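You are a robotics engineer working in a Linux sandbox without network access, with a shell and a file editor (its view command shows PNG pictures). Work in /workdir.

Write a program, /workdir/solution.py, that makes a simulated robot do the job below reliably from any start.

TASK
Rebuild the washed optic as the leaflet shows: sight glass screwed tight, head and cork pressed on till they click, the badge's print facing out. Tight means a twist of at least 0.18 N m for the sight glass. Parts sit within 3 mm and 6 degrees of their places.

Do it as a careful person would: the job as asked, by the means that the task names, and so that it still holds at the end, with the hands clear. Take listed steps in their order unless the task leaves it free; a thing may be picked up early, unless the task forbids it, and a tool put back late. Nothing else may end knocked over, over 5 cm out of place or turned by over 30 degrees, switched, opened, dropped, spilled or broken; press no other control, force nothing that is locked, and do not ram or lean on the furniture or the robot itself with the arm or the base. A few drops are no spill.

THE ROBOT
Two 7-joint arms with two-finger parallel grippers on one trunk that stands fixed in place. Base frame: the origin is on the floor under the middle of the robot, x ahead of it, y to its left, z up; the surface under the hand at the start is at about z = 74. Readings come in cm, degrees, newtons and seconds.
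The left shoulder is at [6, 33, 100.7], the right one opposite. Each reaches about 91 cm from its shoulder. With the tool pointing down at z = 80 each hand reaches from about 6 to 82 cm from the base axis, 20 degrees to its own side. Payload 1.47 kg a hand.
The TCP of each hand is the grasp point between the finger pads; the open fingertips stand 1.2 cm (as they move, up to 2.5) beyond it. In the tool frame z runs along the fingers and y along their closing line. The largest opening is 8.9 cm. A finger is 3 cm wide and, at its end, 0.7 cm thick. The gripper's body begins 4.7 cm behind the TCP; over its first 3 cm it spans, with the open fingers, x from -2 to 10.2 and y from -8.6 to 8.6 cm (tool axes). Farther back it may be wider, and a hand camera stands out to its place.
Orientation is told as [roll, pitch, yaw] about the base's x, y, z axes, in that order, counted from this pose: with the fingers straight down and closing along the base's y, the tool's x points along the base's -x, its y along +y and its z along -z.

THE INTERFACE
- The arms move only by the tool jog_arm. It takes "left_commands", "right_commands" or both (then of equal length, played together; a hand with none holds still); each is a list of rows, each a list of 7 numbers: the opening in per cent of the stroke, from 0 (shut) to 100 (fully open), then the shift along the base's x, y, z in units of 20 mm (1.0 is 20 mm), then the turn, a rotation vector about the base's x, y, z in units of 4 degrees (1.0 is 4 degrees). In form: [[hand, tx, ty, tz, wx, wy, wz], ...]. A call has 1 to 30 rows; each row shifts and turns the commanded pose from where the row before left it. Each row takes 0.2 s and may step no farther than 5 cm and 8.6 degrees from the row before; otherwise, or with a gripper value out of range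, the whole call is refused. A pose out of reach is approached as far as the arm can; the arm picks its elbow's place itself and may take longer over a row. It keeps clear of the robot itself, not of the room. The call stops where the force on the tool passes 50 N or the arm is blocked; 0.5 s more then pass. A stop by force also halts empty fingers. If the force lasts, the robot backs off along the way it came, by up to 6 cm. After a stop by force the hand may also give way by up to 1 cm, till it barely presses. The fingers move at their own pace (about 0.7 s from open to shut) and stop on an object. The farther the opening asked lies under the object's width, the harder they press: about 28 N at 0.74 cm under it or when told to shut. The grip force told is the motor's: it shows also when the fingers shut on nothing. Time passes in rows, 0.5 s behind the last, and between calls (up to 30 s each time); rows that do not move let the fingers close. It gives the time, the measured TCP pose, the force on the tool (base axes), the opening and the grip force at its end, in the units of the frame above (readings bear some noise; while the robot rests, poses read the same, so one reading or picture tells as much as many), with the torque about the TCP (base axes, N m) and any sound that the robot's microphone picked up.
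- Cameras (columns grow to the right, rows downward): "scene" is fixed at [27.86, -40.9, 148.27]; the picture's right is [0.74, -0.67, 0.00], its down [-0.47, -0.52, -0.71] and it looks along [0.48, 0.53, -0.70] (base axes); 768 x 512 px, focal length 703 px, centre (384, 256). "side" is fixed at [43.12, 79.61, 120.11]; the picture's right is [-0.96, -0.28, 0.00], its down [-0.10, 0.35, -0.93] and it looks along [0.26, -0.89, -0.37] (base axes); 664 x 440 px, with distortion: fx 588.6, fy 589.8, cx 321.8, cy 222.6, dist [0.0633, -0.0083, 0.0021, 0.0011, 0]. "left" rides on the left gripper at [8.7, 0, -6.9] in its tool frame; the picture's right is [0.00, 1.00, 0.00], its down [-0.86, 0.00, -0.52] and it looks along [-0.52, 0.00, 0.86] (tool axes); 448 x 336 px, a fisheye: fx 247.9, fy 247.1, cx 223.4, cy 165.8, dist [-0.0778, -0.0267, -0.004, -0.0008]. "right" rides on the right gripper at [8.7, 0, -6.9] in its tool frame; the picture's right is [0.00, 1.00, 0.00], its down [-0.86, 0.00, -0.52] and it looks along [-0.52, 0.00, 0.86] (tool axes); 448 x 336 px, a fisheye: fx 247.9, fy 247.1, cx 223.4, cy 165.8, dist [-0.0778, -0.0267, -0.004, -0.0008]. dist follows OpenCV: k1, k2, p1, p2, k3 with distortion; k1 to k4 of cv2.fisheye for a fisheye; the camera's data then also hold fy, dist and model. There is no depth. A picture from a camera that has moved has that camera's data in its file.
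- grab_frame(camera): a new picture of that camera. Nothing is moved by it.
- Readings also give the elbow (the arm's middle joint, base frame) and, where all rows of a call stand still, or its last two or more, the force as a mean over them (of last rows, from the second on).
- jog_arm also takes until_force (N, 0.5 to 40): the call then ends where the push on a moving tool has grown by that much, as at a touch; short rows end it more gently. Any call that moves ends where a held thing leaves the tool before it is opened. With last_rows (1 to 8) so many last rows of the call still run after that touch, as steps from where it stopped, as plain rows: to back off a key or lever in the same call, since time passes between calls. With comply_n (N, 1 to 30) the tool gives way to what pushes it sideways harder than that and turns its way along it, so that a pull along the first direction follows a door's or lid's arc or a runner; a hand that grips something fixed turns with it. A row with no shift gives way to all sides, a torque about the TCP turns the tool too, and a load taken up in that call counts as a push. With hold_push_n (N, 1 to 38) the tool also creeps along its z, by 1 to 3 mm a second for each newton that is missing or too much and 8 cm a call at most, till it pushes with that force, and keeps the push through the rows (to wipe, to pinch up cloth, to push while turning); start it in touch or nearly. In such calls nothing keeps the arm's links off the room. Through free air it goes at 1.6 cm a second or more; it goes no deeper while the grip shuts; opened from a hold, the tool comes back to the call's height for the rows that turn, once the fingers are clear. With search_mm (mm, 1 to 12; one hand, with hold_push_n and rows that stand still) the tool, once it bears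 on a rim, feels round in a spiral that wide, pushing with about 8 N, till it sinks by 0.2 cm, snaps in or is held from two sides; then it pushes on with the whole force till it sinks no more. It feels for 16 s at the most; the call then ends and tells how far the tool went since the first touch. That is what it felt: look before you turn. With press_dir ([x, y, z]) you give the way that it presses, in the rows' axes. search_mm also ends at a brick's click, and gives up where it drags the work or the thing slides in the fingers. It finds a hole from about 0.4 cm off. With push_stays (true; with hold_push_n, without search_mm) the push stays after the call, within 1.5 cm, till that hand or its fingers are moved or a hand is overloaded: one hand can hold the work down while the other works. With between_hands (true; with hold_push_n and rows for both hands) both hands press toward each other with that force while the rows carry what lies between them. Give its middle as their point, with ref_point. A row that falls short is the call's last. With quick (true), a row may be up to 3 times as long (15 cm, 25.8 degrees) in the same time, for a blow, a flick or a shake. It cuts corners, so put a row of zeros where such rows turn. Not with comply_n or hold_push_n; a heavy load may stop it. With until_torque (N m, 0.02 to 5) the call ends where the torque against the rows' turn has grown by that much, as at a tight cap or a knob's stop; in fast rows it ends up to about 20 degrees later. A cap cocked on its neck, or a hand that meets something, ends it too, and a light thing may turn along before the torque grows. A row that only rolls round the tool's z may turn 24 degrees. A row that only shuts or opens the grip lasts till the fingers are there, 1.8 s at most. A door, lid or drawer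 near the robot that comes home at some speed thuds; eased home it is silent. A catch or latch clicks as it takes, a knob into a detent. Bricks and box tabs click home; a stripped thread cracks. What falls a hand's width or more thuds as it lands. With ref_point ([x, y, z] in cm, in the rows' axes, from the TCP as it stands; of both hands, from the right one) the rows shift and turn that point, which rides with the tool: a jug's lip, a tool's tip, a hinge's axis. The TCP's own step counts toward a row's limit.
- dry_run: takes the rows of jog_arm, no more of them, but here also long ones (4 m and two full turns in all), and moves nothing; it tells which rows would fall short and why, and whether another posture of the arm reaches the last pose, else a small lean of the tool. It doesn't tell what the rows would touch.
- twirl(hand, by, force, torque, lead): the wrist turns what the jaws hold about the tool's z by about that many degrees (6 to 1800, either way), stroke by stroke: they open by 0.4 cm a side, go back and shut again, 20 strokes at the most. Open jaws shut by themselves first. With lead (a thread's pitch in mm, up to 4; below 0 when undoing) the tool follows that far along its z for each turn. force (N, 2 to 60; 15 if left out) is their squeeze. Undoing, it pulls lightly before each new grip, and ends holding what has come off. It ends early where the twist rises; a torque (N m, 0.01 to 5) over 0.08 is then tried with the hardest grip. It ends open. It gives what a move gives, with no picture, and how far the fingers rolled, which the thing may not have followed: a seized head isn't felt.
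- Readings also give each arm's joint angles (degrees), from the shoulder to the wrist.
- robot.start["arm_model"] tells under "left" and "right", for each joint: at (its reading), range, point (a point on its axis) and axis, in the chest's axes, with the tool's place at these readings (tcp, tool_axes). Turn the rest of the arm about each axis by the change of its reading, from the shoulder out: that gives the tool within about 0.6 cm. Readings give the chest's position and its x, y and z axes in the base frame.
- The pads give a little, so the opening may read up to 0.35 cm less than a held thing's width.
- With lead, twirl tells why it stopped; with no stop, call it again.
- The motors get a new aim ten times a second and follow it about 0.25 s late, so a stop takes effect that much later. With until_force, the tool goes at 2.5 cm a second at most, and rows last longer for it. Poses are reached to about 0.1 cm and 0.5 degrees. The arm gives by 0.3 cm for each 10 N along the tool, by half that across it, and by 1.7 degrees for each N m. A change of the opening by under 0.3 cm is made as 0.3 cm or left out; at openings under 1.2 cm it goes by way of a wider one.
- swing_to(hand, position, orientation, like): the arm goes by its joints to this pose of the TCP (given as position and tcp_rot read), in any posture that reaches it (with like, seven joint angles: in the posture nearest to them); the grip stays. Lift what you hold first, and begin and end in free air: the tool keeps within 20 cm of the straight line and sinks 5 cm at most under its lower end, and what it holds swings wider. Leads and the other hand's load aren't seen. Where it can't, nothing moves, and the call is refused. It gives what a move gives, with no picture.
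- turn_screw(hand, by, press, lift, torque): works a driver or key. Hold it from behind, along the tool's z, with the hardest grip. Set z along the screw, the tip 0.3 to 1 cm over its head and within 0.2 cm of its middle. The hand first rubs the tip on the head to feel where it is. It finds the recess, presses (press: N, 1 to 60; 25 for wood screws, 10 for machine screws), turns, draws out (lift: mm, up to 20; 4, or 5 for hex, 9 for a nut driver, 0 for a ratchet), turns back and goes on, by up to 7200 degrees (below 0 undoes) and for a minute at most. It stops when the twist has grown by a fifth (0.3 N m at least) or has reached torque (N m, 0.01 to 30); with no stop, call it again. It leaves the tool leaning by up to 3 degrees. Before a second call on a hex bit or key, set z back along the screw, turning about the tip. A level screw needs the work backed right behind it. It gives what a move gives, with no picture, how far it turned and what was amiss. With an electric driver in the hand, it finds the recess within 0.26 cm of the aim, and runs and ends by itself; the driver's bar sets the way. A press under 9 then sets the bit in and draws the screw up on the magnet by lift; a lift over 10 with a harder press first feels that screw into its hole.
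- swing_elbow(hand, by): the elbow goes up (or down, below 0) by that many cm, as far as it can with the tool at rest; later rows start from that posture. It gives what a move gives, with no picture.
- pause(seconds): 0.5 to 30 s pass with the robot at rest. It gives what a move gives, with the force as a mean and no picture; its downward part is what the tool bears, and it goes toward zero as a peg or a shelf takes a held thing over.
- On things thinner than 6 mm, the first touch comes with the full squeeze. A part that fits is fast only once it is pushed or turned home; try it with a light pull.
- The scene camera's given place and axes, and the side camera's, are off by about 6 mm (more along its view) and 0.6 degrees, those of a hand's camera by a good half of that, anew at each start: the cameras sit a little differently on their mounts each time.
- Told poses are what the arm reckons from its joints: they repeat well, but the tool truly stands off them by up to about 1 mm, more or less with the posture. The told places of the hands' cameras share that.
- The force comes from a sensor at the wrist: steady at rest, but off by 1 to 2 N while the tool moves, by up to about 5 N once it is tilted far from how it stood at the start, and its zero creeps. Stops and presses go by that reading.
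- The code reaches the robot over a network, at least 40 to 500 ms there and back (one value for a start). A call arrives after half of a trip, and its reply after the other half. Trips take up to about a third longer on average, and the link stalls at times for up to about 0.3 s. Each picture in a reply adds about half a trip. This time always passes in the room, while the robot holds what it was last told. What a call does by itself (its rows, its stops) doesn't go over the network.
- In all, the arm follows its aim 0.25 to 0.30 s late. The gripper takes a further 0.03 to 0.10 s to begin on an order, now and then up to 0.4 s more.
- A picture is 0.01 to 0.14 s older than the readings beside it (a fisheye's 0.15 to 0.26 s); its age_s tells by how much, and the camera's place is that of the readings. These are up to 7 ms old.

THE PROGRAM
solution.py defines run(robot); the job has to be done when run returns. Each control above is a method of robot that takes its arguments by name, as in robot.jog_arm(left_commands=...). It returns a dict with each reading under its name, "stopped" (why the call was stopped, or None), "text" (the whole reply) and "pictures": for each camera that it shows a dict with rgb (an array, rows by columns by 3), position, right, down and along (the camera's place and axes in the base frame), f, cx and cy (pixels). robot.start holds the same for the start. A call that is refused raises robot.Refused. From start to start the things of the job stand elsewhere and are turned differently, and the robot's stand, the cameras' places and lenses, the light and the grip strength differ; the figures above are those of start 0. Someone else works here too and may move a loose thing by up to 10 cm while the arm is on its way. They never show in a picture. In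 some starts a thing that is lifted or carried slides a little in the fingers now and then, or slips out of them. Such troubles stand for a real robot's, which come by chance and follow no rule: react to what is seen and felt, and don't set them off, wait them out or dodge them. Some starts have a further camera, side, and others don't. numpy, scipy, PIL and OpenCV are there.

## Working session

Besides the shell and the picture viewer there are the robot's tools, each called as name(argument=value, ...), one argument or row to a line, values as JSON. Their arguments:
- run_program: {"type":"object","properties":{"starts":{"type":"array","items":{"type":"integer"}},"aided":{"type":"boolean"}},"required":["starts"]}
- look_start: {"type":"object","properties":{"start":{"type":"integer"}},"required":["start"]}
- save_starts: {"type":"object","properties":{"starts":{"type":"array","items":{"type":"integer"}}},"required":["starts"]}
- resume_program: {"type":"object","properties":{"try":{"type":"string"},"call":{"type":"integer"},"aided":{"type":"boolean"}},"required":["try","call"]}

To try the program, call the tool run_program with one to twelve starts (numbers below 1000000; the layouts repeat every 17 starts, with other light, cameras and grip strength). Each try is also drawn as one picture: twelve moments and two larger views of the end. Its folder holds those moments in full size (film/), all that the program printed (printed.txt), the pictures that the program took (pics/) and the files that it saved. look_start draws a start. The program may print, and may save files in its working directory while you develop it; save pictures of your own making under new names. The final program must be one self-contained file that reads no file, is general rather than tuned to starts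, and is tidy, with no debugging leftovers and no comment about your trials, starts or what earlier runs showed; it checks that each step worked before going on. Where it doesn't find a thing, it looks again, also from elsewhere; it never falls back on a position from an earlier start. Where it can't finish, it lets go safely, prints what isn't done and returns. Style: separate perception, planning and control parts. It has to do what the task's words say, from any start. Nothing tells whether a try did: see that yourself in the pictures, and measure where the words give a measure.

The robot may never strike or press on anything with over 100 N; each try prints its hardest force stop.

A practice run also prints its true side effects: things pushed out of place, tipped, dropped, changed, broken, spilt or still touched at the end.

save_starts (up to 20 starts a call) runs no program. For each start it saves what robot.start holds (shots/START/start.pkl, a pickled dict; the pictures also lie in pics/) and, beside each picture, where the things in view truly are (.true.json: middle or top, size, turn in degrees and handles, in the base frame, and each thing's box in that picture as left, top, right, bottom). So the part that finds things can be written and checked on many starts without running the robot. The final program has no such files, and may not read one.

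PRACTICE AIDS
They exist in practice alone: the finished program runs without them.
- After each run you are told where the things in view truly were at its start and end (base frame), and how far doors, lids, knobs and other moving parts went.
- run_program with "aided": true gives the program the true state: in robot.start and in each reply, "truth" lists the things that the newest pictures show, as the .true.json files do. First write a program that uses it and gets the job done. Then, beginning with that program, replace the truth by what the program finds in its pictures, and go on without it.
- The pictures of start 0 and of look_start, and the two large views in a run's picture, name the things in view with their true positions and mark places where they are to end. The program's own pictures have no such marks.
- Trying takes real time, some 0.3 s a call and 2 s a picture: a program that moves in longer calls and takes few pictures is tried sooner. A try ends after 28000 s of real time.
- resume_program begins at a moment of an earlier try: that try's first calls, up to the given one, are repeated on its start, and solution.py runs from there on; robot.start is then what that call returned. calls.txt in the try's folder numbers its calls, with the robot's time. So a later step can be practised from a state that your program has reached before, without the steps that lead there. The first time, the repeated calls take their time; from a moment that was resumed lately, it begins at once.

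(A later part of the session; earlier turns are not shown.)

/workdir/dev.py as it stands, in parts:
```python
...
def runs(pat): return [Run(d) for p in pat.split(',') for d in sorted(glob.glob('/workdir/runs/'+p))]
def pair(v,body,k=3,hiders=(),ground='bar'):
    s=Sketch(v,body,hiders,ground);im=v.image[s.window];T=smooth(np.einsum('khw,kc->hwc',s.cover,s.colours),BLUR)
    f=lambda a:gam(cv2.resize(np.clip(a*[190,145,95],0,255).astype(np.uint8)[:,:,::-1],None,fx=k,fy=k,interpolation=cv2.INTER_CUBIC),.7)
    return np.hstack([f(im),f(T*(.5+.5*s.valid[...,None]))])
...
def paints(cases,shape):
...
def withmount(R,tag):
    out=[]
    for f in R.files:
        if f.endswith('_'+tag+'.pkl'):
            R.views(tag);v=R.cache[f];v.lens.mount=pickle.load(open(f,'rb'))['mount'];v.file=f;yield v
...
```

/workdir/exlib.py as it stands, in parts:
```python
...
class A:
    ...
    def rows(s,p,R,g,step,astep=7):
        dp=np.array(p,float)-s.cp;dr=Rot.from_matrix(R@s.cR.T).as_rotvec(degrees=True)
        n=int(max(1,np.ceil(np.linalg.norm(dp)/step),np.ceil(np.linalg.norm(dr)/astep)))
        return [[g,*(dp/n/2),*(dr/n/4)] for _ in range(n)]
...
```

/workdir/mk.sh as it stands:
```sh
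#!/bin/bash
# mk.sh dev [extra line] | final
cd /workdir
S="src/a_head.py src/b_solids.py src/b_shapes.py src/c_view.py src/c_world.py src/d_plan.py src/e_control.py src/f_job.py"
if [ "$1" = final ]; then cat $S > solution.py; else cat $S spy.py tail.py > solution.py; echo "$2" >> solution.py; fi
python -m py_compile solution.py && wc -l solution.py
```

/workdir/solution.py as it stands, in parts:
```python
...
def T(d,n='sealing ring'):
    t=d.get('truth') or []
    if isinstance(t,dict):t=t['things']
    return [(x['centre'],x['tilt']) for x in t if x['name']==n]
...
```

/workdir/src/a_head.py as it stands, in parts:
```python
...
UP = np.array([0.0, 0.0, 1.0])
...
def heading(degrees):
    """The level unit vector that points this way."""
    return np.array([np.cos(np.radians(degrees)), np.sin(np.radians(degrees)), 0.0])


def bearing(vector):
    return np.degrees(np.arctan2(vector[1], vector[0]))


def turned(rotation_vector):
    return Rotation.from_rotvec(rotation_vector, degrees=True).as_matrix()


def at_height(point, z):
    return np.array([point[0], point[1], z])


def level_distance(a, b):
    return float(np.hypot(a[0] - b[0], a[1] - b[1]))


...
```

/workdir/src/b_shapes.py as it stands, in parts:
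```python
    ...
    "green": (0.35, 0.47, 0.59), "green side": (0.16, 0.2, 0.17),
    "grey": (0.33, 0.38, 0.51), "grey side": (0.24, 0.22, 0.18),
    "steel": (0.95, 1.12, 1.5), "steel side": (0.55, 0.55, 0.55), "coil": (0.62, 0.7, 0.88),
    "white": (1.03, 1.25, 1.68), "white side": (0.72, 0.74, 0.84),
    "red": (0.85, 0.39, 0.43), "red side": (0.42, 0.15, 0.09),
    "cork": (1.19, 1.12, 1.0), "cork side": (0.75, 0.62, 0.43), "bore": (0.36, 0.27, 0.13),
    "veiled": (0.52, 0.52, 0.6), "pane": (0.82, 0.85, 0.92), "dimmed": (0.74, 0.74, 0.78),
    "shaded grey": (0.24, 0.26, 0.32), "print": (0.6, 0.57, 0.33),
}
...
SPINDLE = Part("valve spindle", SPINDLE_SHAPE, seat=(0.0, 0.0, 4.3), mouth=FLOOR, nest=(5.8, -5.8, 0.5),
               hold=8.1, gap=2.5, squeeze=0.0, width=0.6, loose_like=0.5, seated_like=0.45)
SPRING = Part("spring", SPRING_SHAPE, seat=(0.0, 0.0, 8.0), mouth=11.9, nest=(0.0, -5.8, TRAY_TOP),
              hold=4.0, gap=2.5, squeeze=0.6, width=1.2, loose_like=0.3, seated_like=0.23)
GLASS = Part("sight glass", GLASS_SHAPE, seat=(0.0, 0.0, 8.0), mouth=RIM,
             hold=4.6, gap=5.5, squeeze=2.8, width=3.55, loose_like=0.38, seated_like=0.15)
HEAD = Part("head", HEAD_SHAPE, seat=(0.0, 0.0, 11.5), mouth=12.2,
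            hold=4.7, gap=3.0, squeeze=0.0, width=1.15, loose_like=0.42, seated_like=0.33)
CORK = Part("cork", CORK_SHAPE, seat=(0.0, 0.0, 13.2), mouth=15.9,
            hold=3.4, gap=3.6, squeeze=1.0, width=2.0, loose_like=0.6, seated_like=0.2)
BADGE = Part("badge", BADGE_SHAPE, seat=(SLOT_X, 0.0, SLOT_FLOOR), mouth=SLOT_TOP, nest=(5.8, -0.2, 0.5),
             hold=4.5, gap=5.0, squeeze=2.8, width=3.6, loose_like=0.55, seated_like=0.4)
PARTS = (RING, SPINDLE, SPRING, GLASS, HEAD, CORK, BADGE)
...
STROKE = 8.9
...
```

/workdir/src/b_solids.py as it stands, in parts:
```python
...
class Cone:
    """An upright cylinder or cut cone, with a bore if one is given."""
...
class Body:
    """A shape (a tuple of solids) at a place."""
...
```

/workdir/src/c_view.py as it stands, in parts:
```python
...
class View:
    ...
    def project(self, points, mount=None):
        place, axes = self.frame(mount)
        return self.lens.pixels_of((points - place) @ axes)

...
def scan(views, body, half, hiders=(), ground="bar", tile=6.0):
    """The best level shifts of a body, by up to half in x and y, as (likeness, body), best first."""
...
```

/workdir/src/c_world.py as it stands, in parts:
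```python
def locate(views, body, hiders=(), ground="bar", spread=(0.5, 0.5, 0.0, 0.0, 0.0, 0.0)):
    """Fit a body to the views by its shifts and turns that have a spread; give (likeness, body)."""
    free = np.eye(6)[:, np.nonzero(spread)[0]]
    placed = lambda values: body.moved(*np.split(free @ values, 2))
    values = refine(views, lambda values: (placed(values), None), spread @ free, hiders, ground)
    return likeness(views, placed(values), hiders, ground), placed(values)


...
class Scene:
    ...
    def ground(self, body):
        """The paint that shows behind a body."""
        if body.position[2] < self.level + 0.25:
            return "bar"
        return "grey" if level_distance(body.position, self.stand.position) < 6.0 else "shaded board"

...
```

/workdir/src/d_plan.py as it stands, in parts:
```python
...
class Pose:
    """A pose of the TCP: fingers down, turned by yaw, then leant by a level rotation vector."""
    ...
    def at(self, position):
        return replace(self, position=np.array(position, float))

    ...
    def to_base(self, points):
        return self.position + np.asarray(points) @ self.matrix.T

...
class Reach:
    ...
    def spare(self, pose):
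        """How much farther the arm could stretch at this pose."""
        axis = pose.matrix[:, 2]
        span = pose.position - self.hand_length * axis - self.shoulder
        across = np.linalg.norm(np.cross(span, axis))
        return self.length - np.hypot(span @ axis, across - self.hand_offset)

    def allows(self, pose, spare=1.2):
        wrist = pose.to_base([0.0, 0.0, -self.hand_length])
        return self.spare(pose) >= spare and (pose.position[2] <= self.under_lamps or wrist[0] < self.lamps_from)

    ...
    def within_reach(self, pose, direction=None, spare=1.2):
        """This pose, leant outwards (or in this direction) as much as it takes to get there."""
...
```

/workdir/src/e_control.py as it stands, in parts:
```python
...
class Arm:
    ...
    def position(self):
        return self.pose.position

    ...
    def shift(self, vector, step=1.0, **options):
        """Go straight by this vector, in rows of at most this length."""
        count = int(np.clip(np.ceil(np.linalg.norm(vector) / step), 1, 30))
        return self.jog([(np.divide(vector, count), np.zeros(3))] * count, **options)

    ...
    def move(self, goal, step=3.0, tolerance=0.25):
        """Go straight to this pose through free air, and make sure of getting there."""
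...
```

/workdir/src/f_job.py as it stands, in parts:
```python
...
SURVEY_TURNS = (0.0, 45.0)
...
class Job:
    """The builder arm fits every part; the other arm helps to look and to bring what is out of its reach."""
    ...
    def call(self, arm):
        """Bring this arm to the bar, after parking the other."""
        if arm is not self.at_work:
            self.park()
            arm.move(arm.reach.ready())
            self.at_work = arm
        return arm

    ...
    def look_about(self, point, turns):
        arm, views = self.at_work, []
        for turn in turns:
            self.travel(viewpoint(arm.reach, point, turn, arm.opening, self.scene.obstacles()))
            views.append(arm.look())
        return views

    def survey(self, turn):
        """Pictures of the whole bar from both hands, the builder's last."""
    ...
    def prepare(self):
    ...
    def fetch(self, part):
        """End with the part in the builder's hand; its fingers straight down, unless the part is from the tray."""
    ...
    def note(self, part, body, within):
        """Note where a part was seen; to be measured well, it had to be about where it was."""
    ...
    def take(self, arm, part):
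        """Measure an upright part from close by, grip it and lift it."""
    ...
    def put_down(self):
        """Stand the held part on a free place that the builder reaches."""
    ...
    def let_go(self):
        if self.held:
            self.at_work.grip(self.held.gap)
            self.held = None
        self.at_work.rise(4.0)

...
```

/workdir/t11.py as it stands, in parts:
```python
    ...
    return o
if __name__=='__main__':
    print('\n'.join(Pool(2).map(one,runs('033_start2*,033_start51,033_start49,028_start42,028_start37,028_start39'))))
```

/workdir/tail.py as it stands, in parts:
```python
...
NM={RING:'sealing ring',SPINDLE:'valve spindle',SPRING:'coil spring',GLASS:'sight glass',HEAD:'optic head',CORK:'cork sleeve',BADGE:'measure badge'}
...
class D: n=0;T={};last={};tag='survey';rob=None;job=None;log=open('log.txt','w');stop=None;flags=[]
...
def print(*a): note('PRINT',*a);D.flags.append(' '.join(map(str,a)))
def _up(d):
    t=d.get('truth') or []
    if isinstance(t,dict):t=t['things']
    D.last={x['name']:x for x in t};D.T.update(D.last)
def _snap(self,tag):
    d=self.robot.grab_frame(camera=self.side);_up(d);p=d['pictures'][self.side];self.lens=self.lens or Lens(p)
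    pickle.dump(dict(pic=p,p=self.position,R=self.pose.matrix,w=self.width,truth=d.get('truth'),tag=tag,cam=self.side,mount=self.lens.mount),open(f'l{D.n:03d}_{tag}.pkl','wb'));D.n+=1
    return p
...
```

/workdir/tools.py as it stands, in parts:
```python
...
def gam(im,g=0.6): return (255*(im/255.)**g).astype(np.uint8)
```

resume_program(
  try="043_start61",
  call=75,
  aided=true,
)

```text
start 61: the program ran to its end; ended at 159 s after 12 calls; force stops 0; side effects: measure seal is still touched; picture: runs/046_start61/film.png
truly, at the start (base frame, cm): sealing ring middle [68.8, 20.9, 77.2], turned 91.0 degrees; valve spindle middle [74.5, 15.0, 78.3], turned 90.0 degrees; coil spring middle [68.7, 15.0, 77.7], turned 90.0 degrees; measure badge middle [74.5, 20.6, 76.2], turned -90.0 degrees; sight glass middle [54.5, 17.4, 76.1], turned -155.0 degrees; optic head middle [69.7, -11.7, 76.2], turned 130.0 degrees; cork sleeve middle [79.0, -10.8, 75.2], turned 118.0 degrees; tasting glass middle [63.0, -25.5, 77.5], turned 90.0 degrees; tasting glass middle [71.8, -25.5, 77.5], turned 90.0 degrees; thumb nut middle [67.0, 50.0, 91.2], turned -90.0 degrees
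truly, at the end (base frame, cm): sealing ring middle [68.8, 20.8, 85.7], turned 90.0 degrees; valve spindle middle [74.5, 15.0, 78.3], turned 90.0 degrees; coil spring middle [68.7, 15.0, 77.7], turned 90.0 degrees; measure badge middle [74.5, 20.6, 76.2], turned -90.0 degrees; sight glass middle [54.5, 17.4, 76.1], turned -155.0 degrees; optic head middle [69.7, -11.7, 76.2], turned 130.0 degrees; cork sleeve middle [79.0, -10.8, 75.2], turned 118.0 degrees; scrap tray middle [81.5, 36.0, 75.3], turned -90.0 degrees; thumb nut middle [67.0, 50.0, 91.2], turned -90.0 degrees; top cover middle [67.0, 55.0, 90.5], turned -90.0 degrees; steel barrel middle [67.0, 55.0, 83.7], turned -90.0 degrees; piston middle [67.0, 55.0, 87.6], turned -90.0 degrees; leaflet middle [96.9, -4.0, 87.3], turned -90.0 degrees; thumb nut middle [67.0, 60.0, 91.2], turned -90.0 degrees
151.4 [68.84, 20.9, 83.79] 1.88 9.3 [([68.8, 20.8, 81.5], 0)]
152.3 [68.75, 20.91, 84.63] 1.88 9.1 None [] [([68.8, 20.9, 82.3], 0)]
153.1 [68.78, 20.87, 85.45] 2.21 4.6 None [] [([68.8, 20.9, 83.1], 0)]
153.9 [68.75, 20.82, 86.42] 1.88 9.5 None [] [([68.8, 20.8, 83.9], 0)]
154.7 [68.81, 20.88, 87.29] 1.88 9.1 None [] [([68.8, 20.8, 84.7], 0)]
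155.7 [68.79, 20.83, 88.24] 1.88 9.0 None [] [([68.8, 20.8, 85.7], 0)]
None [([68.8, 20.8, 85.7], 0)]
None [([68.8, 20.8, 85.7], 0)]
None [([68.8, 20.8, 85.7], 0)]
None [([68.8, 20.8, 85.7], 0)]
None [([68.8, 20.8, 85.7], 0)]
None [([68.8, 20.8, 85.7], 0)]
```

```bash
cd /workdir && cat > x_drop.py <<'E'
def build(self):
    self.prepare();scene,arm=self.scene,self.builder;rng=np.random.default_rng(int(abs(arm.position[0])*1000+scene.loose[CORK].position[1]*77+9999));out=[]
    def truth():
        _up(D.rob.grab_frame(camera='scene'));_snap(self.at_work,'x');return D.T
    for part in (CORK,HEAD,GLASS,BADGE,SPRING,SPINDLE):
        D.tag=part.name.split()[-1]
        for k in range(3):
            try:
                if not part.nest and not arm.reach.allows(Pose(scene.loose[part].position+(part.hold+9)*UP)):self.fetch(part);self.put_down()
                self.take(arm,part)
            except Trouble as m:
                note('RR',m)
                if self.held:self.let_go()
                break
            z0=scene.loose[part].position[2]+self.hold.position[2];h=rng.uniform(4,10)
            arm.move(arm.reach.within_reach(arm.pose.at(at_height(arm.position,z0+h-1))))
            arm.opening=arm.width+.5;arm.shift(1.5*UP,step=.5);self.held=None
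            D.rob.pause(seconds=3);arm.opening=STROKE;t=truth()[NM[part]]
            note('DROP',part.name,round(h,1),np.array(t['centre'])-scene.loose[part].position,t);out.append((D.tag,round(h),t['tilt'],round(level_distance(t['centre'],scene.loose[part].position)),t['centre'][2]))
            scene.loose[part]=Body(part.shape,at_height(t['centre'],scene.loose[part].position[2]),scene.loose[part].matrix)
            if t['tilt']>8:break
    D.tag='lost'
    for turn in SURVEY_TURNS:self.survey(turn)
    for part in PARTS[1:]:
        t=D.T[NM[part]];D.tag='lie'+part.name.split()[-1]
        if t['tilt']>8:
            p=np.array([*t['centre'][:2],scene.level+12]);a=max(self.arms,key=lambda a:a.reach.spare(Pose(p))+5*(a is arm))
            try:self.call(a).opening=STROKE;self.look_about(p,(0.,90.,180.))
            except Trouble as m:note('RR',m)
    builtins.print(out)
Job.build=build
E
./mk.sh dev "$(cat x_drop.py)"
```

```text
1684 solution.py
```

run_program(
  starts=[1,2,5,11,4,6],
  aided=true,
)

```text
start 1: the program ran to its end; ended at 675 s after 390 calls; force stops 0; side effects: none; picture: runs/047_start1/film.png
truly, at the start (base frame, cm): sealing ring middle [64.2, 19.6, 77.1], turned 115.0 degrees; valve spindle middle [69.5, 15.0, 78.3], turned 90.0 degrees; coil spring middle [63.7, 15.0, 77.7], turned 90.0 degrees; measure badge middle [69.5, 20.6, 76.2], turned -90.0 degrees; sight glass middle [53.0, 0.8, 76.1], turned 68.0 degrees; optic head middle [73.2, 5.0, 76.2], turned 42.0 degrees; cork sleeve middle [58.4, -5.8, 75.2], turned 101.0 degrees; tasting glass middle [58.0, -25.5, 77.5], turned 90.0 degrees; tasting glass middle [66.8, -25.5, 77.5], turned 90.0 degrees; thumb nut middle [62.0, 50.0, 91.2], turned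 -90.0 degrees; top cover middle [62.0, 55.0, 90.5], turned -90.0 degrees; tasting glass middle [75.6, -25.5, 77.5], turned 90.0 degrees; steel barrel middle [62.0, 55.0, 83.7], turned -90.0 degrees; piston middle [62.0, 55.0, 87.6], turned -90.0 degrees
truly, at the end (base frame, cm): sealing ring middle [64.3, 19.6, 77.1], turned 115.0 degrees; valve spindle middle [69.5, 15.0, 78.3], turned 90.0 degrees; coil spring middle [69.0, 16.2, 76.8], turned 162.0 degrees; measure badge middle [69.5, 20.7, 76.9], turned -91.0 degrees; sight glass middle [52.9, 0.8, 76.1], turned 66.0 degrees; optic head middle [47.4, 17.5, 76.2], turned -59.0 degrees; cork sleeve middle [60.7, -5.7, 75.0], turned 81.0 degrees; thumb nut middle [62.0, 50.0, 91.2], turned -90.0 degrees; thumb nut middle [62.0, 60.0, 91.2], turned -90.0 degrees; top cover middle [62.0, 55.0, 90.5], turned -90.0 degrees; steel barrel middle [62.0, 55.0, 83.7], turned -90.0 degrees; piston middle [62.0, 55.0, 87.6], turned -90.0 degrees
[('cork', 7, 93, 2, 75.0), ('head', 4, 0, 0, 76.2), ('head', 10, 0, 1, 76.2), ('head', 10, 0, 1, 76.2), ('glass', 4, 0, 0, 76.1), ('glass', 9, 0, 0, 76.1), ('glass', 10, 0, 0, 76.1), ('badge', 4, 34, 0, 76.9), ('spring', 6, 90, 5, 76.8)]
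674s taps {} ['The optic is rebuilt.']

start 2: the program ran to its end; ended at 724 s after 498 calls; force stops 0; side effects: none; picture: runs/047_start2/film.png
truly, at the start (base frame, cm): sealing ring middle [59.3, 20.7, 77.2], turned 83.0 degrees; valve spindle middle [64.5, 15.0, 78.3], turned 90.0 degrees; coil spring middle [58.7, 15.0, 77.7], turned 90.0 degrees; measure badge middle [64.5, 20.6, 76.2], turned -90.0 degrees; sight glass middle [47.0, -1.8, 76.1], turned -75.0 degrees; optic head middle [59.3, -10.9, 76.2], turned -157.0 degrees; cork sleeve middle [58.6, -5.2, 75.2], turned 92.0 degrees; tasting glass middle [53.0, -25.5, 77.5], turned 90.0 degrees; tasting glass middle [61.8, -25.5, 77.5], turned 90.0 degrees; tasting glass middle [70.6, -25.5, 77.5], turned 90.0 degrees; red miniature middle [70.5, -34.0, 79.3], turned -90.0 degrees; thumb nut middle [57.0, 50.0, 91.2], turned -90.0 degrees
truly, at the end (base frame, cm): sealing ring middle [59.3, 20.7, 77.2], turned 83.0 degrees; valve spindle middle [65.6, 13.9, 79.1], turned 98.0 degrees; coil spring middle [58.7, 15.0, 77.7], turned 126.0 degrees; measure badge middle [65.3, 33.5, 74.1], turned -92.0 degrees; sight glass middle [47.8, -6.3, 76.0], turned 106.0 degrees; optic head middle [56.3, -9.4, 76.2], turned -153.0 degrees; cork sleeve middle [64.8, -5.2, 75.0], turned 93.0 degrees; thumb nut middle [57.0, 50.0, 91.2], turned -90.0 degrees; thumb nut middle [57.0, 60.0, 91.2], turned -90.0 degrees; top cover middle [57.0, 55.0, 90.5], turned -90.0 degrees; steel barrel middle [57.0, 55.0, 83.7], turned -90.0 degrees; piston middle [57.0, 55.0, 87.6], turned -90.0 degrees; valve cage middle [57.0, 55.0, 78.7], turned -90.0 degrees; flight board middle [56.0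, -50.0, 75.1], turned -90.0 degrees
[('cork', 6, 0, 0, 75.2), ('cork', 6, 0, 0, 75.2), ('cork', 8, 93, 6, 75.0), ('head', 9, 0, 2, 76.2), ('head', 7, 0, 0, 76.2), ('head', 7, 0, 2, 76.2), ('glass', 6, 0, 0, 76.1), ('glass', 6, 95, 5, 76.0), ('badge', 8, 1, 14, 75.7), ('badge', 10, 0, 2, 75.7), ('badge', 7, 90, 1, 74.1), ('spring', 8, 0, 0, 77.7), ('spring', 6, 0, 0, 77.7), ('spring', 9, 0, 0, 77.7), ('spindle', 4, 0, 0, 78.3), ('spindle', 7, 27, 2, 79.1)]
724s taps {} ['SLID badge [-0.02 -0.03  0.48]', 'SLID badge [ 0.09 -0.05  0.45]', 'The optic is rebuilt.']

start 5: the program ran to its end; ended at 691 s after 428 calls; force stops 0; side effects: none; picture: runs/047_start5/film.png
truly, at the start (base frame, cm): sealing ring middle [60.7, 21.1, 77.0], turned 96.0 degrees; valve spindle middle [64.5, 15.0, 78.3], turned 90.0 degrees; coil spring middle [58.7, 15.0, 77.7], turned 90.0 degrees; measure badge middle [64.5, 20.6, 76.2], turned -90.0 degrees; sight glass middle [45.6, 3.5, 76.1], turned 42.0 degrees; optic head middle [47.4, -7.4, 76.2], turned -39.0 degrees; cork sleeve middle [55.9, -10.8, 75.2], turned 59.0 degrees; tasting glass middle [53.0, -25.5, 77.5], turned 90.0 degrees; tasting glass middle [61.8, -25.5, 77.5], turned 90.0 degrees; thumb nut middle [57.0, 50.0, 91.2], turned -90.0 degrees; tasting glass middle [70.6, -25.5, 77.5], turned 90.0 degrees; top cover middle [57.0, 55.0, 90.5], turned -90.0 degrees; red miniature middle [70.5, -34.0, 79.3], turned -90.0 degrees; steel barrel middle [57.0, 55.0, 83.7], turned -90.0 degrees; piston middle [57.0, 55.0, 87.6], turned -90.0 degrees; thumb nut middle [57.0, 60.0, 91.2], turned -90.0 degrees
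truly, at the end (base frame, cm): sealing ring middle [60.7, 21.1, 77.0], turned 96.0 degrees; valve spindle middle [60.5, 16.9, 77.0], turned -165.0 degrees; coil spring middle [58.7, 15.0, 77.7], turned 119.0 degrees; measure badge middle [71.1, 28.1, 74.1], turned -149.0 degrees; sight glass middle [45.4, 3.7, 76.1], turned 39.0 degrees; optic head middle [47.7, -6.8, 76.2], turned -34.0 degrees; cork sleeve middle [55.9, -10.8, 75.2], turned 71.0 degrees; thumb nut middle [57.0, 50.0, 91.2], turned -90.0 degrees; thumb nut middle [57.0, 60.0, 91.2], turned -90.0 degrees; top cover middle [57.0, 55.0, 90.5], turned -90.0 degrees; steel barrel middle [57.0, 55.0, 83.7], turned -90.0 degrees; piston middle [57.0, 55.0, 87.6], turned -90.0 degrees; valve cage middle [57.0, 55.0, 78.7], turned -90.0 degrees; flight board middle [56.0, -50.0, 75.1], turned -90.0 degrees
[('cork', 8, 0, 0, 75.2), ('cork', 7, 0, 0, 75.2), ('cork', 6, 0, 0, 75.2), ('head', 10, 0, 1, 76.2), ('head', 7, 0, 1, 76.2), ('head', 6, 0, 0, 76.2), ('glass', 4, 0, 0, 76.1), ('glass', 4, 0, 0, 76.1), ('glass', 8, 0, 0, 76.1), ('badge', 8, 1, 0, 76.2), ('badge', 8, 90, 10, 74.1), ('spring', 8, 0, 0, 77.7), ('spring', 6, 0, 0, 77.7), ('spring', 6, 0, 0, 77.7), ('spindle', 8, 97, 4, 77.0)]
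690s taps {} ['The optic is rebuilt.']

start 11: the program ran to its end; ended at 792 s after 492 calls; force stops 0; side effects: none; picture: runs/047_start11/film.png
truly, at the start (base frame, cm): sealing ring middle [58.7, 20.8, 77.2], turned 90.0 degrees; valve spindle middle [64.5, 15.0, 78.3], turned 90.0 degrees; coil spring middle [58.7, 15.0, 77.7], turned 90.0 degrees; measure badge middle [64.5, 20.6, 76.2], turned -90.0 degrees; sight glass middle [73.6, 0.9, 76.1], turned -109.0 degrees; optic head middle [74.3, 19.9, 76.2], turned -13.0 degrees; cork sleeve middle [53.2, -10.8, 75.2], turned -93.0 degrees; thumb nut middle [57.0, 50.0, 91.2], turned -90.0 degrees; top cover middle [57.0, 55.0, 90.5], turned -90.0 degrees; tasting glass middle [53.0, -25.5, 77.5], turned 90.0 degrees; steel barrel middle [57.0, 55.0, 83.7], turned -90.0 degrees; piston middle [57.0, 55.0, 87.6], turned -90.0 degrees; thumb nut middle [57.0, 60.0, 91.2], turned -90.0 degrees; tasting glass middle [61.8, -25.5, 77.5], turned 90.0 degrees
truly, at the end (base frame, cm): sealing ring middle [57.6, 21.4, 77.1], turned 49.0 degrees; valve spindle middle [61.1, 17.2, 77.0], turned 63.0 degrees; coil spring middle [58.6, 15.0, 77.7], turned 75.0 degrees; measure badge middle [69.4, 18.4, 74.1], turned -18.0 degrees; sight glass middle [42.0, 16.2, 76.1], turned -125.0 degrees; optic head middle [75.0, 20.7, 76.2], turned -6.0 degrees; cork sleeve middle [53.0, -12.0, 75.2], turned -117.0 degrees; thumb nut middle [57.0, 50.0, 91.2], turned -90.0 degrees; thumb nut middle [57.0, 60.0, 91.2], turned -90.0 degrees; top cover middle [57.0, 55.0, 90.5], turned -90.0 degrees; steel barrel middle [57.0, 55.0, 83.7], turned -90.0 degrees; piston middle [57.0, 55.0, 87.6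], turned -90.0 degrees; valve cage middle [57.0, 55.0, 78.7], turned -90.0 degrees; flight board middle [56.0, -50.0, 75.1], turned -90.0 degrees
[('cork', 8, 0, 1, 75.2), ('cork', 8, 0, 0, 75.2), ('cork', 5, 0, 0, 75.2), ('head', 8, 0, 0, 76.2), ('head', 6, 0, 1, 76.2), ('head', 10, 0, 0, 76.2), ('glass', 7, 0, 0, 76.1), ('glass', 5, 0, 0, 76.1), ('glass', 5, 0, 0, 76.1), ('badge', 5, 0, 0, 76.2), ('badge', 8, 90, 5, 74.1), ('spring', 6, 0, 0, 77.7), ('spring', 7, 0, 0, 77.7), ('spring', 9, 0, 0, 77.7), ('spindle', 5, 4, 0, 78.3), ('spindle', 10, 97, 4, 77.0)]
791s taps {} ['The optic is rebuilt.']

start 4: the program ran to its end; ended at 629 s after 413 calls; force stops 0; side effects: none; picture: runs/047_start4/film.png
truly, at the start (base frame, cm): sealing ring middle [63.7, 10.8, 77.2], turned 90.0 degrees; valve spindle middle [69.5, 5.0, 78.3], turned 90.0 degrees; coil spring middle [63.7, 5.0, 77.7], turned 90.0 degrees; measure badge middle [69.5, 10.6, 76.2], turned -90.0 degrees; sight glass middle [54.3, -14.2, 76.1], turned 51.0 degrees; optic head middle [66.7, 17.8, 76.2], turned -55.0 degrees; cork sleeve middle [78.8, 1.0, 75.2], turned 121.0 degrees; thumb nut middle [62.0, 40.0, 91.2], turned -90.0 degrees; top cover middle [62.0, 45.0, 90.5], turned -90.0 degrees; tasting glass middle [58.0, -35.5, 77.5], turned 90.0 degrees
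truly, at the end (base frame, cm): sealing ring middle [63.6, 11.0, 77.2], turned 86.0 degrees; valve spindle middle [63.4, 7.1, 76.9], turned -129.0 degrees; coil spring middle [67.6, 3.4, 76.8], turned 106.0 degrees; measure badge middle [74.5, 9.1, 74.1], turned -97.0 degrees; sight glass middle [49.5, -8.6, 76.1], turned 29.0 degrees; optic head middle [64.9, 19.1, 76.2], turned -49.0 degrees; cork sleeve middle [48.1, 7.7, 75.2], turned 110.0 degrees; top cover middle [62.0, 45.0, 90.5], turned -90.0 degrees; thumb nut middle [62.0, 40.0, 91.2], turned -90.0 degrees; steel barrel middle [62.0, 45.0, 83.7], turned -90.0 degrees; piston middle [62.0, 45.0, 87.6], turned -90.0 degrees
[('cork', 5, 0, 0, 75.2), ('cork', 7, 0, 0, 75.2), ('cork', 5, 0, 0, 75.2), ('head', 6, 0, 0, 76.2), ('head', 10, 0, 2, 76.2), ('head', 9, 0, 0, 76.2), ('glass', 9, 180, 7, 76.1), ('badge', 6, 90, 5, 74.1), ('spring', 5, 90, 4, 76.8), ('spindle', 10, 98, 6, 76.9)]
628s taps {} ['The optic is rebuilt.']

start 6: the program ran to its end; ended at 910 s after 507 calls; force stops 0; side effects: none; picture: runs/047_start6/film.png
truly, at the start (base frame, cm): sealing ring middle [62.9, 25.4, 77.1], turned 97.0 degrees; valve spindle middle [69.5, 20.0, 78.3], turned 90.0 degrees; coil spring middle [63.7, 20.0, 77.7], turned 90.0 degrees; measure badge middle [69.5, 25.6, 76.2], turned -90.0 degrees; sight glass middle [50.4, 11.3, 76.1], turned -24.0 degrees; optic head middle [76.8, 28.2, 76.2], turned 33.0 degrees; cork sleeve middle [75.5, -0.5, 75.2], turned 165.0 degrees; thumb nut middle [62.0, 55.0, 91.2], turned -90.0 degrees; tasting glass middle [58.0, -20.5, 77.5], turned 90.0 degrees; top cover middle [62.0, 60.0, 90.5], turned -90.0 degrees; steel barrel middle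 [62.0, 60.0, 83.7], turned -90.0 degrees; tasting glass middle [66.8, -20.5, 77.5], turned 90.0 degrees; piston middle [62.0, 60.0, 87.6], turned -90.0 degrees; thumb nut middle [62.0, 65.0, 91.2], turned -90.0 degrees; valve cage middle [62.0, 60.0, 78.7], turned -90.0 degrees; scrap tray middle [76.5, 41.0, 75.3], turned -90.0 degrees
truly, at the end (base frame, cm): sealing ring middle [62.9, 25.4, 77.1], turned 97.0 degrees; valve spindle middle [60.7, 21.7, 76.7], turned 111.0 degrees; coil spring middle [66.1, 10.9, 75.4], turned 22.0 degrees; measure badge middle [74.8, 28.9, 74.1], turned 107.0 degrees; sight glass middle [51.0, 7.0, 76.0], turned 13.0 degrees; optic head middle [43.5, -15.4, 76.2], turned -50.0 degrees; cork sleeve middle [46.7, -5.9, 75.0], turned -145.0 degrees; thumb nut middle [62.0, 55.0, 91.2], turned -90.0 degrees; top cover middle [62.0, 60.0, 90.5], turned -90.0 degrees; steel barrel middle [62.0, 60.0, 83.7], turned -90.0 degrees
[('cork', 6, 93, 3, 75.0), ('head', 6, 0, 0, 76.2), ('head', 6, 0, 1, 76.2), ('head', 6, 0, 1, 76.2), ('glass', 8, 95, 4, 76.0), ('badge', 8, 0, 0, 76.2), ('badge', 8, 0, 0, 76.2), ('badge', 10, 90, 6, 74.1), ('spring', 10, 90, 9, 75.4), ('spindle', 6, 0, 0, 78.3), ('spindle', 6, 4, 0, 78.3), ('spindle', 5, 131, 9, 76.7)]
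910s taps {} ['The optic is rebuilt.']
```

```bash
cd /workdir && grep DROP runs/047_start1/log.txt | head -1 | cut -c1-600; cat > t12.py <<'E'
from dev import *
RS=runs('047_*');rows={}
for R in RS:
    for nm in ('cork','glass','spring','spindle','badge'):
        for k,v in enumerate(withmount(R,'lie'+nm+'_build')):
            t=v.truth.get(NM[nm])
            if not t or k==1:continue
            u,w=v.project(np.array(t['centre'])).astype(int);h=52 if nm in('spindle','glass') else 40
            im=np.pad(v.rgb,((80,80),(80,80),(0,0)))[w+80-h:w+80+h,u+80-h:u+80+h,::-1]
            rows.setdefault(nm,[]).append(gam(cv2.resize(im,(150,150),interpolation=cv2.INTER_CUBIC),.7))
out=[np.hstack((r+[np.zeros_like(r[0])]*10)[:10]) for r in rows.values()]
cv2.imwrite('v/a.png',np.vstack(out))
E
python t12.py
```

```text
158 DROP cork 6.7 [2.32 0.09 1.03] {'name': 'cork sleeve', 'centre': [60.7, -5.7, 75.0], 'size': [2.2, 2.1, 2.4], 'yaw': 81.0, 'tilt': 93, 'foot_top_z': [73.9, 76.1]}
```

View /workdir/v/a.png

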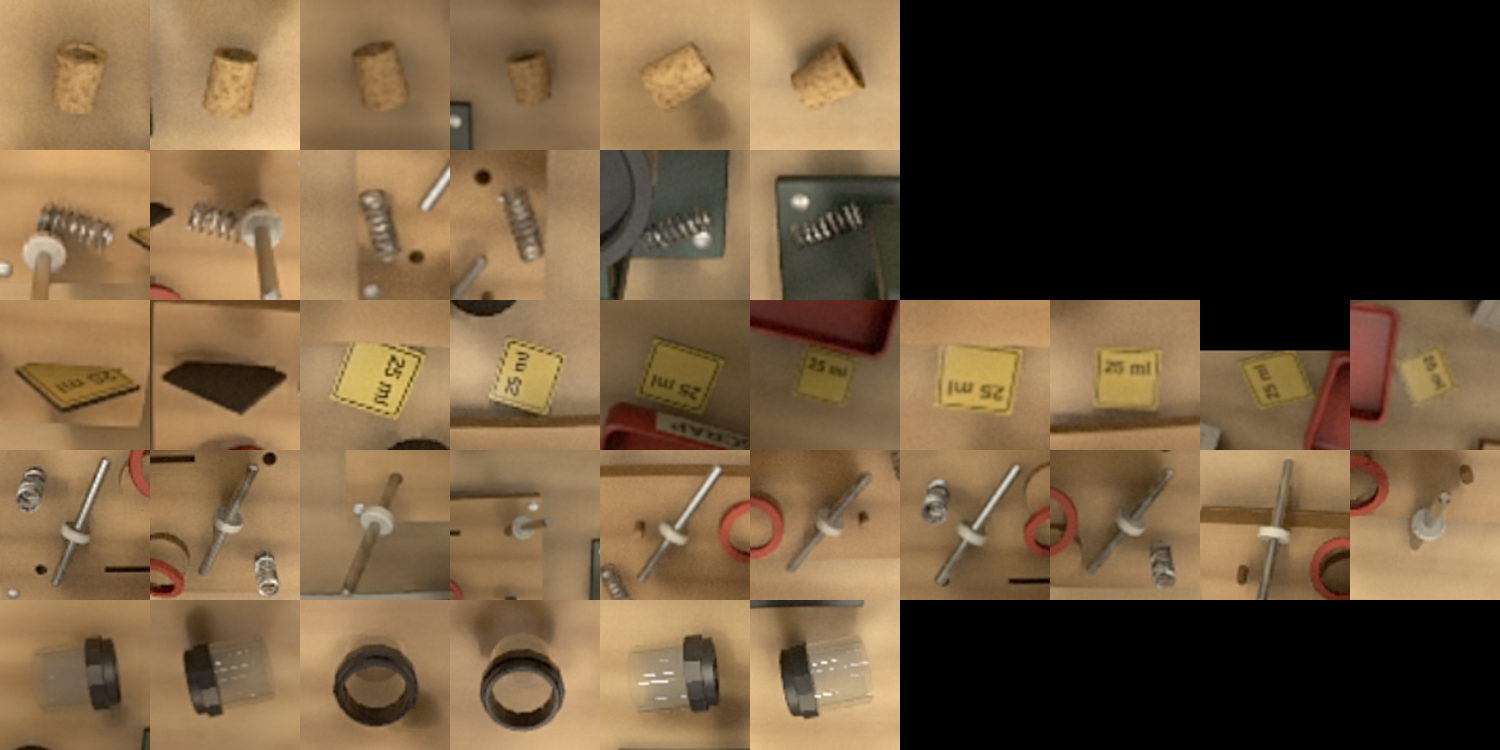

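```bash
cd /workdir && python --version && cat > fal.py <<'E'
from dev import *
import dev
def addpaint(n,c):
    PAINTS[n]=c;PAINT_NUMBER[n]=list(PAINTS).index(n);dev.COLOURS=np.array(list(PAINTS.values()),np.float32)
addpaint('lit print',(1.15,1.35,.95));addpaint('ink',(.75,.8,.6));addpaint('tube',(.8,.9,1.05));addpaint('cork end',(.6,.48,.33));addpaint('rod',(.7,.8,.95));addpaint('lying coil',(.7,.8,.95))
F={}
F['cork']=((Cone((1.1,.94),(0,2.4),'cork side','cork end',bore=.6,inside='bore'),Cone((.95,.79),(.05,2.35),'cork','cork side',at=(-.25,0),bore=0.78)),((93.8,1.1),),2.4)
F['glass']=((rod(1.78,0,.55,'grey side',bore=1.58,inside='grey side'),rod(2.,.55,1.27,'shaded grey','grey side',bore=1.58,inside='grey side'),rod(1.8,1.27,4.2,'tube','tube',bore=1.5,inside='tube')),((95.,2.05),),4.2)
F['spring']=((rod(.6,0,3,'lying coil'),),((90.,.6),),3.)
F['spindle']=((rod(.3,0,7.6,'rod'),rod(.8,3.2,3.7,'white','white side')),((97.3,1.27),(81.,.3)),7.6)
F['badge']=((Box((-.15,.15),(-1.8,1.8),(0,3.4),'lit print','grey side'),Box((-.16,-.15),(-1.3,1.3),(1.9,2.6),'ink','ink')),((90.,.15),),3.4)
def lying(nm,mid,way,rest=0):
    sh,rests,L=F[nm];tilt,h=rests[rest];M=turned(way*UP)@turned([0,tilt,0])
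    return Body(sh,mid+h*UP-L/2*heading(way),M)
def cases(RS,nm):
    for R in RS:
        vs=list(withmount(R,'lie'+nm+'_build'))
        if not vs:continue
        t=[v.truth[NM[nm]] for v in vs if NM[nm] in v.truth]
        if t and 75<t[0]['tilt']<105:yield R,vs,t[0]
def support(t):
    z=t['foot_top_z'][0];return (74.,'bar') if z<74.4 else (74.65,'green') if z<75.4 else (76.2,'shaded board')
SP=(.5,.5,.15,3,3,10)
if __name__=='__main__':
    RS=runs('047_*');ims=[]
    for nm in F:
        C=[]
        for R,vs,t in cases(RS,nm):
            z,g=support(t);c=at_height(t['centre'],z);hid=[Body(STAND,R.C),Body(TRAY,R.post)]
            t0=time.time();o=sorted([p for w in range(0,360,15) for r in range(len(F[nm][1])) for p in scan(vs,lying(nm,c,w,r),(1,1),hid,g)[:1]],key=lambda p:-p[0])
            fits=[locate(vs,b,hid,g,SP) for _,b in o[:6]];s,b=max(fits,key=lambda p:p[0])
            print(nm,R.start,g,round(s,2),b.to_base([0,0,F[nm][2]/2])-t['centre'],round(bearing(b.axis)),round(b.lean),t['yaw'],t['tilt'],[(round(s,2),round(bearing(b.axis))) for s,b in fits],round(time.time()-t0))
            C+=[(v,lambda sh,b=b:replace(b,shape=sh),hid,g) for v in vs]
            ims.append(cv2.resize(pair(vs[0],b,3,hid,g),(300,150)))
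        paints(C,F[nm][0])
    ims+=[ims[0]*0]*(-len(ims)%5);cv2.imwrite('v/a.png',np.vstack([np.hstack(ims[i:i+5]) for i in range(0,len(ims),5)]))
E
python fal.py
```

```text
Python 3.13.15
cork 1 bar 0.77 [-0.07 -0.1   0.04] -14 93 81.0 93 [(0.77, 166), (0.77, -14), (0.76, -14), (0.77, 168), (0.77, 165), (0.77, -15)] 4
cork 2 bar 0.8 [-0.05  0.01 -0.15] -171 93 93.0 93 [(0.8, -171), (0.8, -172), (0.78, 11), (0.8, -171), (0.75, 9), (0.78, 12)] 4
cork 6 bar 0.76 [-0.01  0.05 -0.1 ] 123 93 -145.0 93 [(0.75, 122), (0.75, 122), (0.71, -57), (0.75, 122), (0.7, -57), (0.76, 123)] 5
    {'GROUND': [1.01, 0.99, 0.99], 'hole': [0.32, 0.28, 0.27], 'cork': [1.21, 1.12, 0.97], 'cork side': [0.87, 0.77, 0.56], 'bore': [0.49, 0.41, 0.25], 'cork end': [0.72, 0.62, 0.39]}
glass 2 bar 0.76 [ 0.18 -0.04  0.04] -81 97 106.0 95 [(0.76, -81), (0.75, -83), (0.67, -104), (0.66, -64), (0.6, -121), (0.53, -138)] 7
glass 6 bar 0.74 [ 0.01 -0.04  0.  ] -79 97 13.0 95 [(0.73, -82), (0.74, -79), (0.69, -96), (0.63, -113), (0.52, -145), (0.6, -63)] 7
    {'GROUND': [1.03, 1.0, 0.97], 'grey side': [0.26, 0.28, 0.34], 'shaded grey': [0.27, 0.3, 0.38], 'tube': [0.92, 0.96, 1.06]}
spring 1 shaded board 0.24 [ 0.13 -0.4   0.33] -77 83 162.0 90 [(0.18, 77), (0.18, -102), (0.15, 64), (0.14, -116), (0.23, 103), (0.24, -77)] 4
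spring 4 shaded board 0.26 [ 0.01  0.12 -0.27] -164 91 106.0 90 [(0.25, 16), (0.26, -164), (0.25, 16), (0.26, -164), (0.25, 16), (0.26, -164)] 4
spring 6 green 0.57 [-1.22  0.52 -0.43] 99 93 22.0 90 [(0.55, 111), (0.53, -66), (0.57, 99), (0.57, -81), (0.57, 122), (0.55, -57)] 4
    {'GROUND': [0.75, 0.76, 0.72], 'lying coil': [0.6, 0.62, 0.68]}
spindle 11 shaded board 0.47 [-0.08 -0.   -0.08] 160 97 63.0 97 [(0.38, 164), (0.36, -15), (0.47, 160), (0.42, -20), (0.43, 154), (0.32, -27)] 13
spindle 4 green 0.18 [-1.51  0.96 -1.45] -127 97 -129.0 98 [(0.08, 151), (0.15, 146), (0.15, 53), (0.18, -127), (0.03, 151), (0.16, 39)] 7
spindle 5 shaded board 0.52 [-0.06 -0.1  -0.08] 149 97 -165.0 97 [(0.52, 149), (0.47, 150), (0.45, -32), (0.43, -29), (0.48, 142), (0.42, -38)] 11
    {'GROUND': [0.69, 0.65, 0.6], 'white': [0.94, 1.18, 1.66], 'white side': [0.49, 0.52, 0.43], 'rod': [0.74, 0.84, 0.98]}
badge 11 bar 0.48 [-0.01  0.02 -0.05] 73 94 -18.0 90 [(0.48, 73), (0.48, 73), (0.48, 73), (0.42, 165), (0.42, -17), (0.42, 165)] 5
badge 2 bar 0.5 [ 0.02  0.09 -0.16] -2 90 -92.0 90 [(0.5, -2), (0.48, 91), (0.5, -1), (0.49, -2), (0.46, -91), (0.46, 178)] 4
badge 4 bar 0.68 [-0.03  0.01  0.  ] -7 88 -97.0 90 [(0.68, -7), (0.68, -7), (0.63, 84), (0.63, 84), (0.63, -97), (0.63, -98)] 5
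badge 5 bar 0.68 [0.03 0.02 0.04] -59 91 -149.0 90 [(0.68, -59), (0.68, -59), (0.68, -59), (0.68, -59), (0.63, 31), (0.63, -149)] 4
badge 6 bar 0.62 [-0.07  0.09 -0.03] -163 89 107.0 90 [(0.62, -163), (0.62, -163), (0.62, -164), (0.57, -72), (0.57, -71), (0.62, -163)] 5
    {'GROUND': [1.01, 0.99, 0.99], 'grey side': [0.22, 0.15, 0.09], 'lit print': [1.38, 1.44, 0.91], 'ink': [1.02, 1.06, 0.69]}
```

View /workdir/v/a.png

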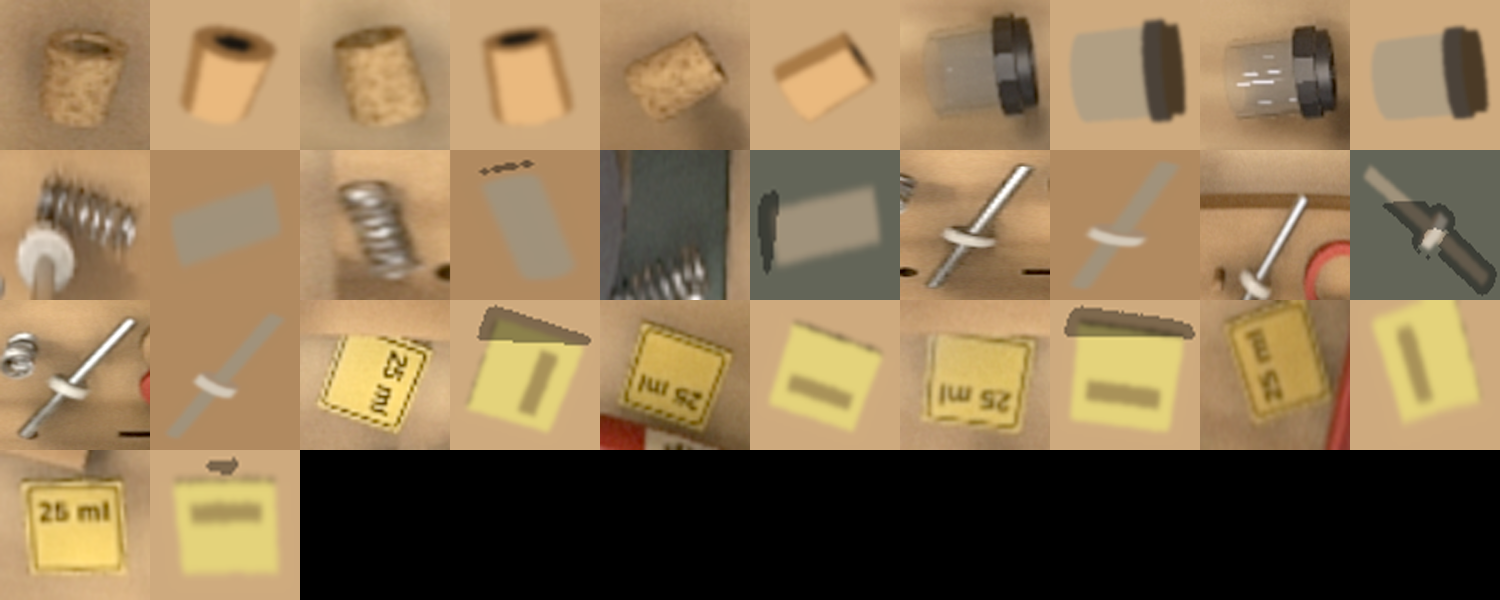

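```bash
cd /workdir && cat > t13.py <<'E'
from fal import *
RS=runs('047_*');ims=[]
for R,vs,t in cases(RS,'cork'):
    for v in vs:
        u,w=v.project(np.array(t['centre'])).astype(int);h=30
        ims.append(gam(cv2.resize(v.rgb[w-h:w+h,u-h:u+h,::-1],(240,240),interpolation=cv2.INTER_CUBIC),.7))
ims+=[ims[0]*0]*(-len(ims)%5);cv2.imwrite('v/a.png',np.vstack([np.hstack(ims[i:i+5]) for i in range(0,len(ims),5)]))
E
python t13.py
```

```text
(no output)
```

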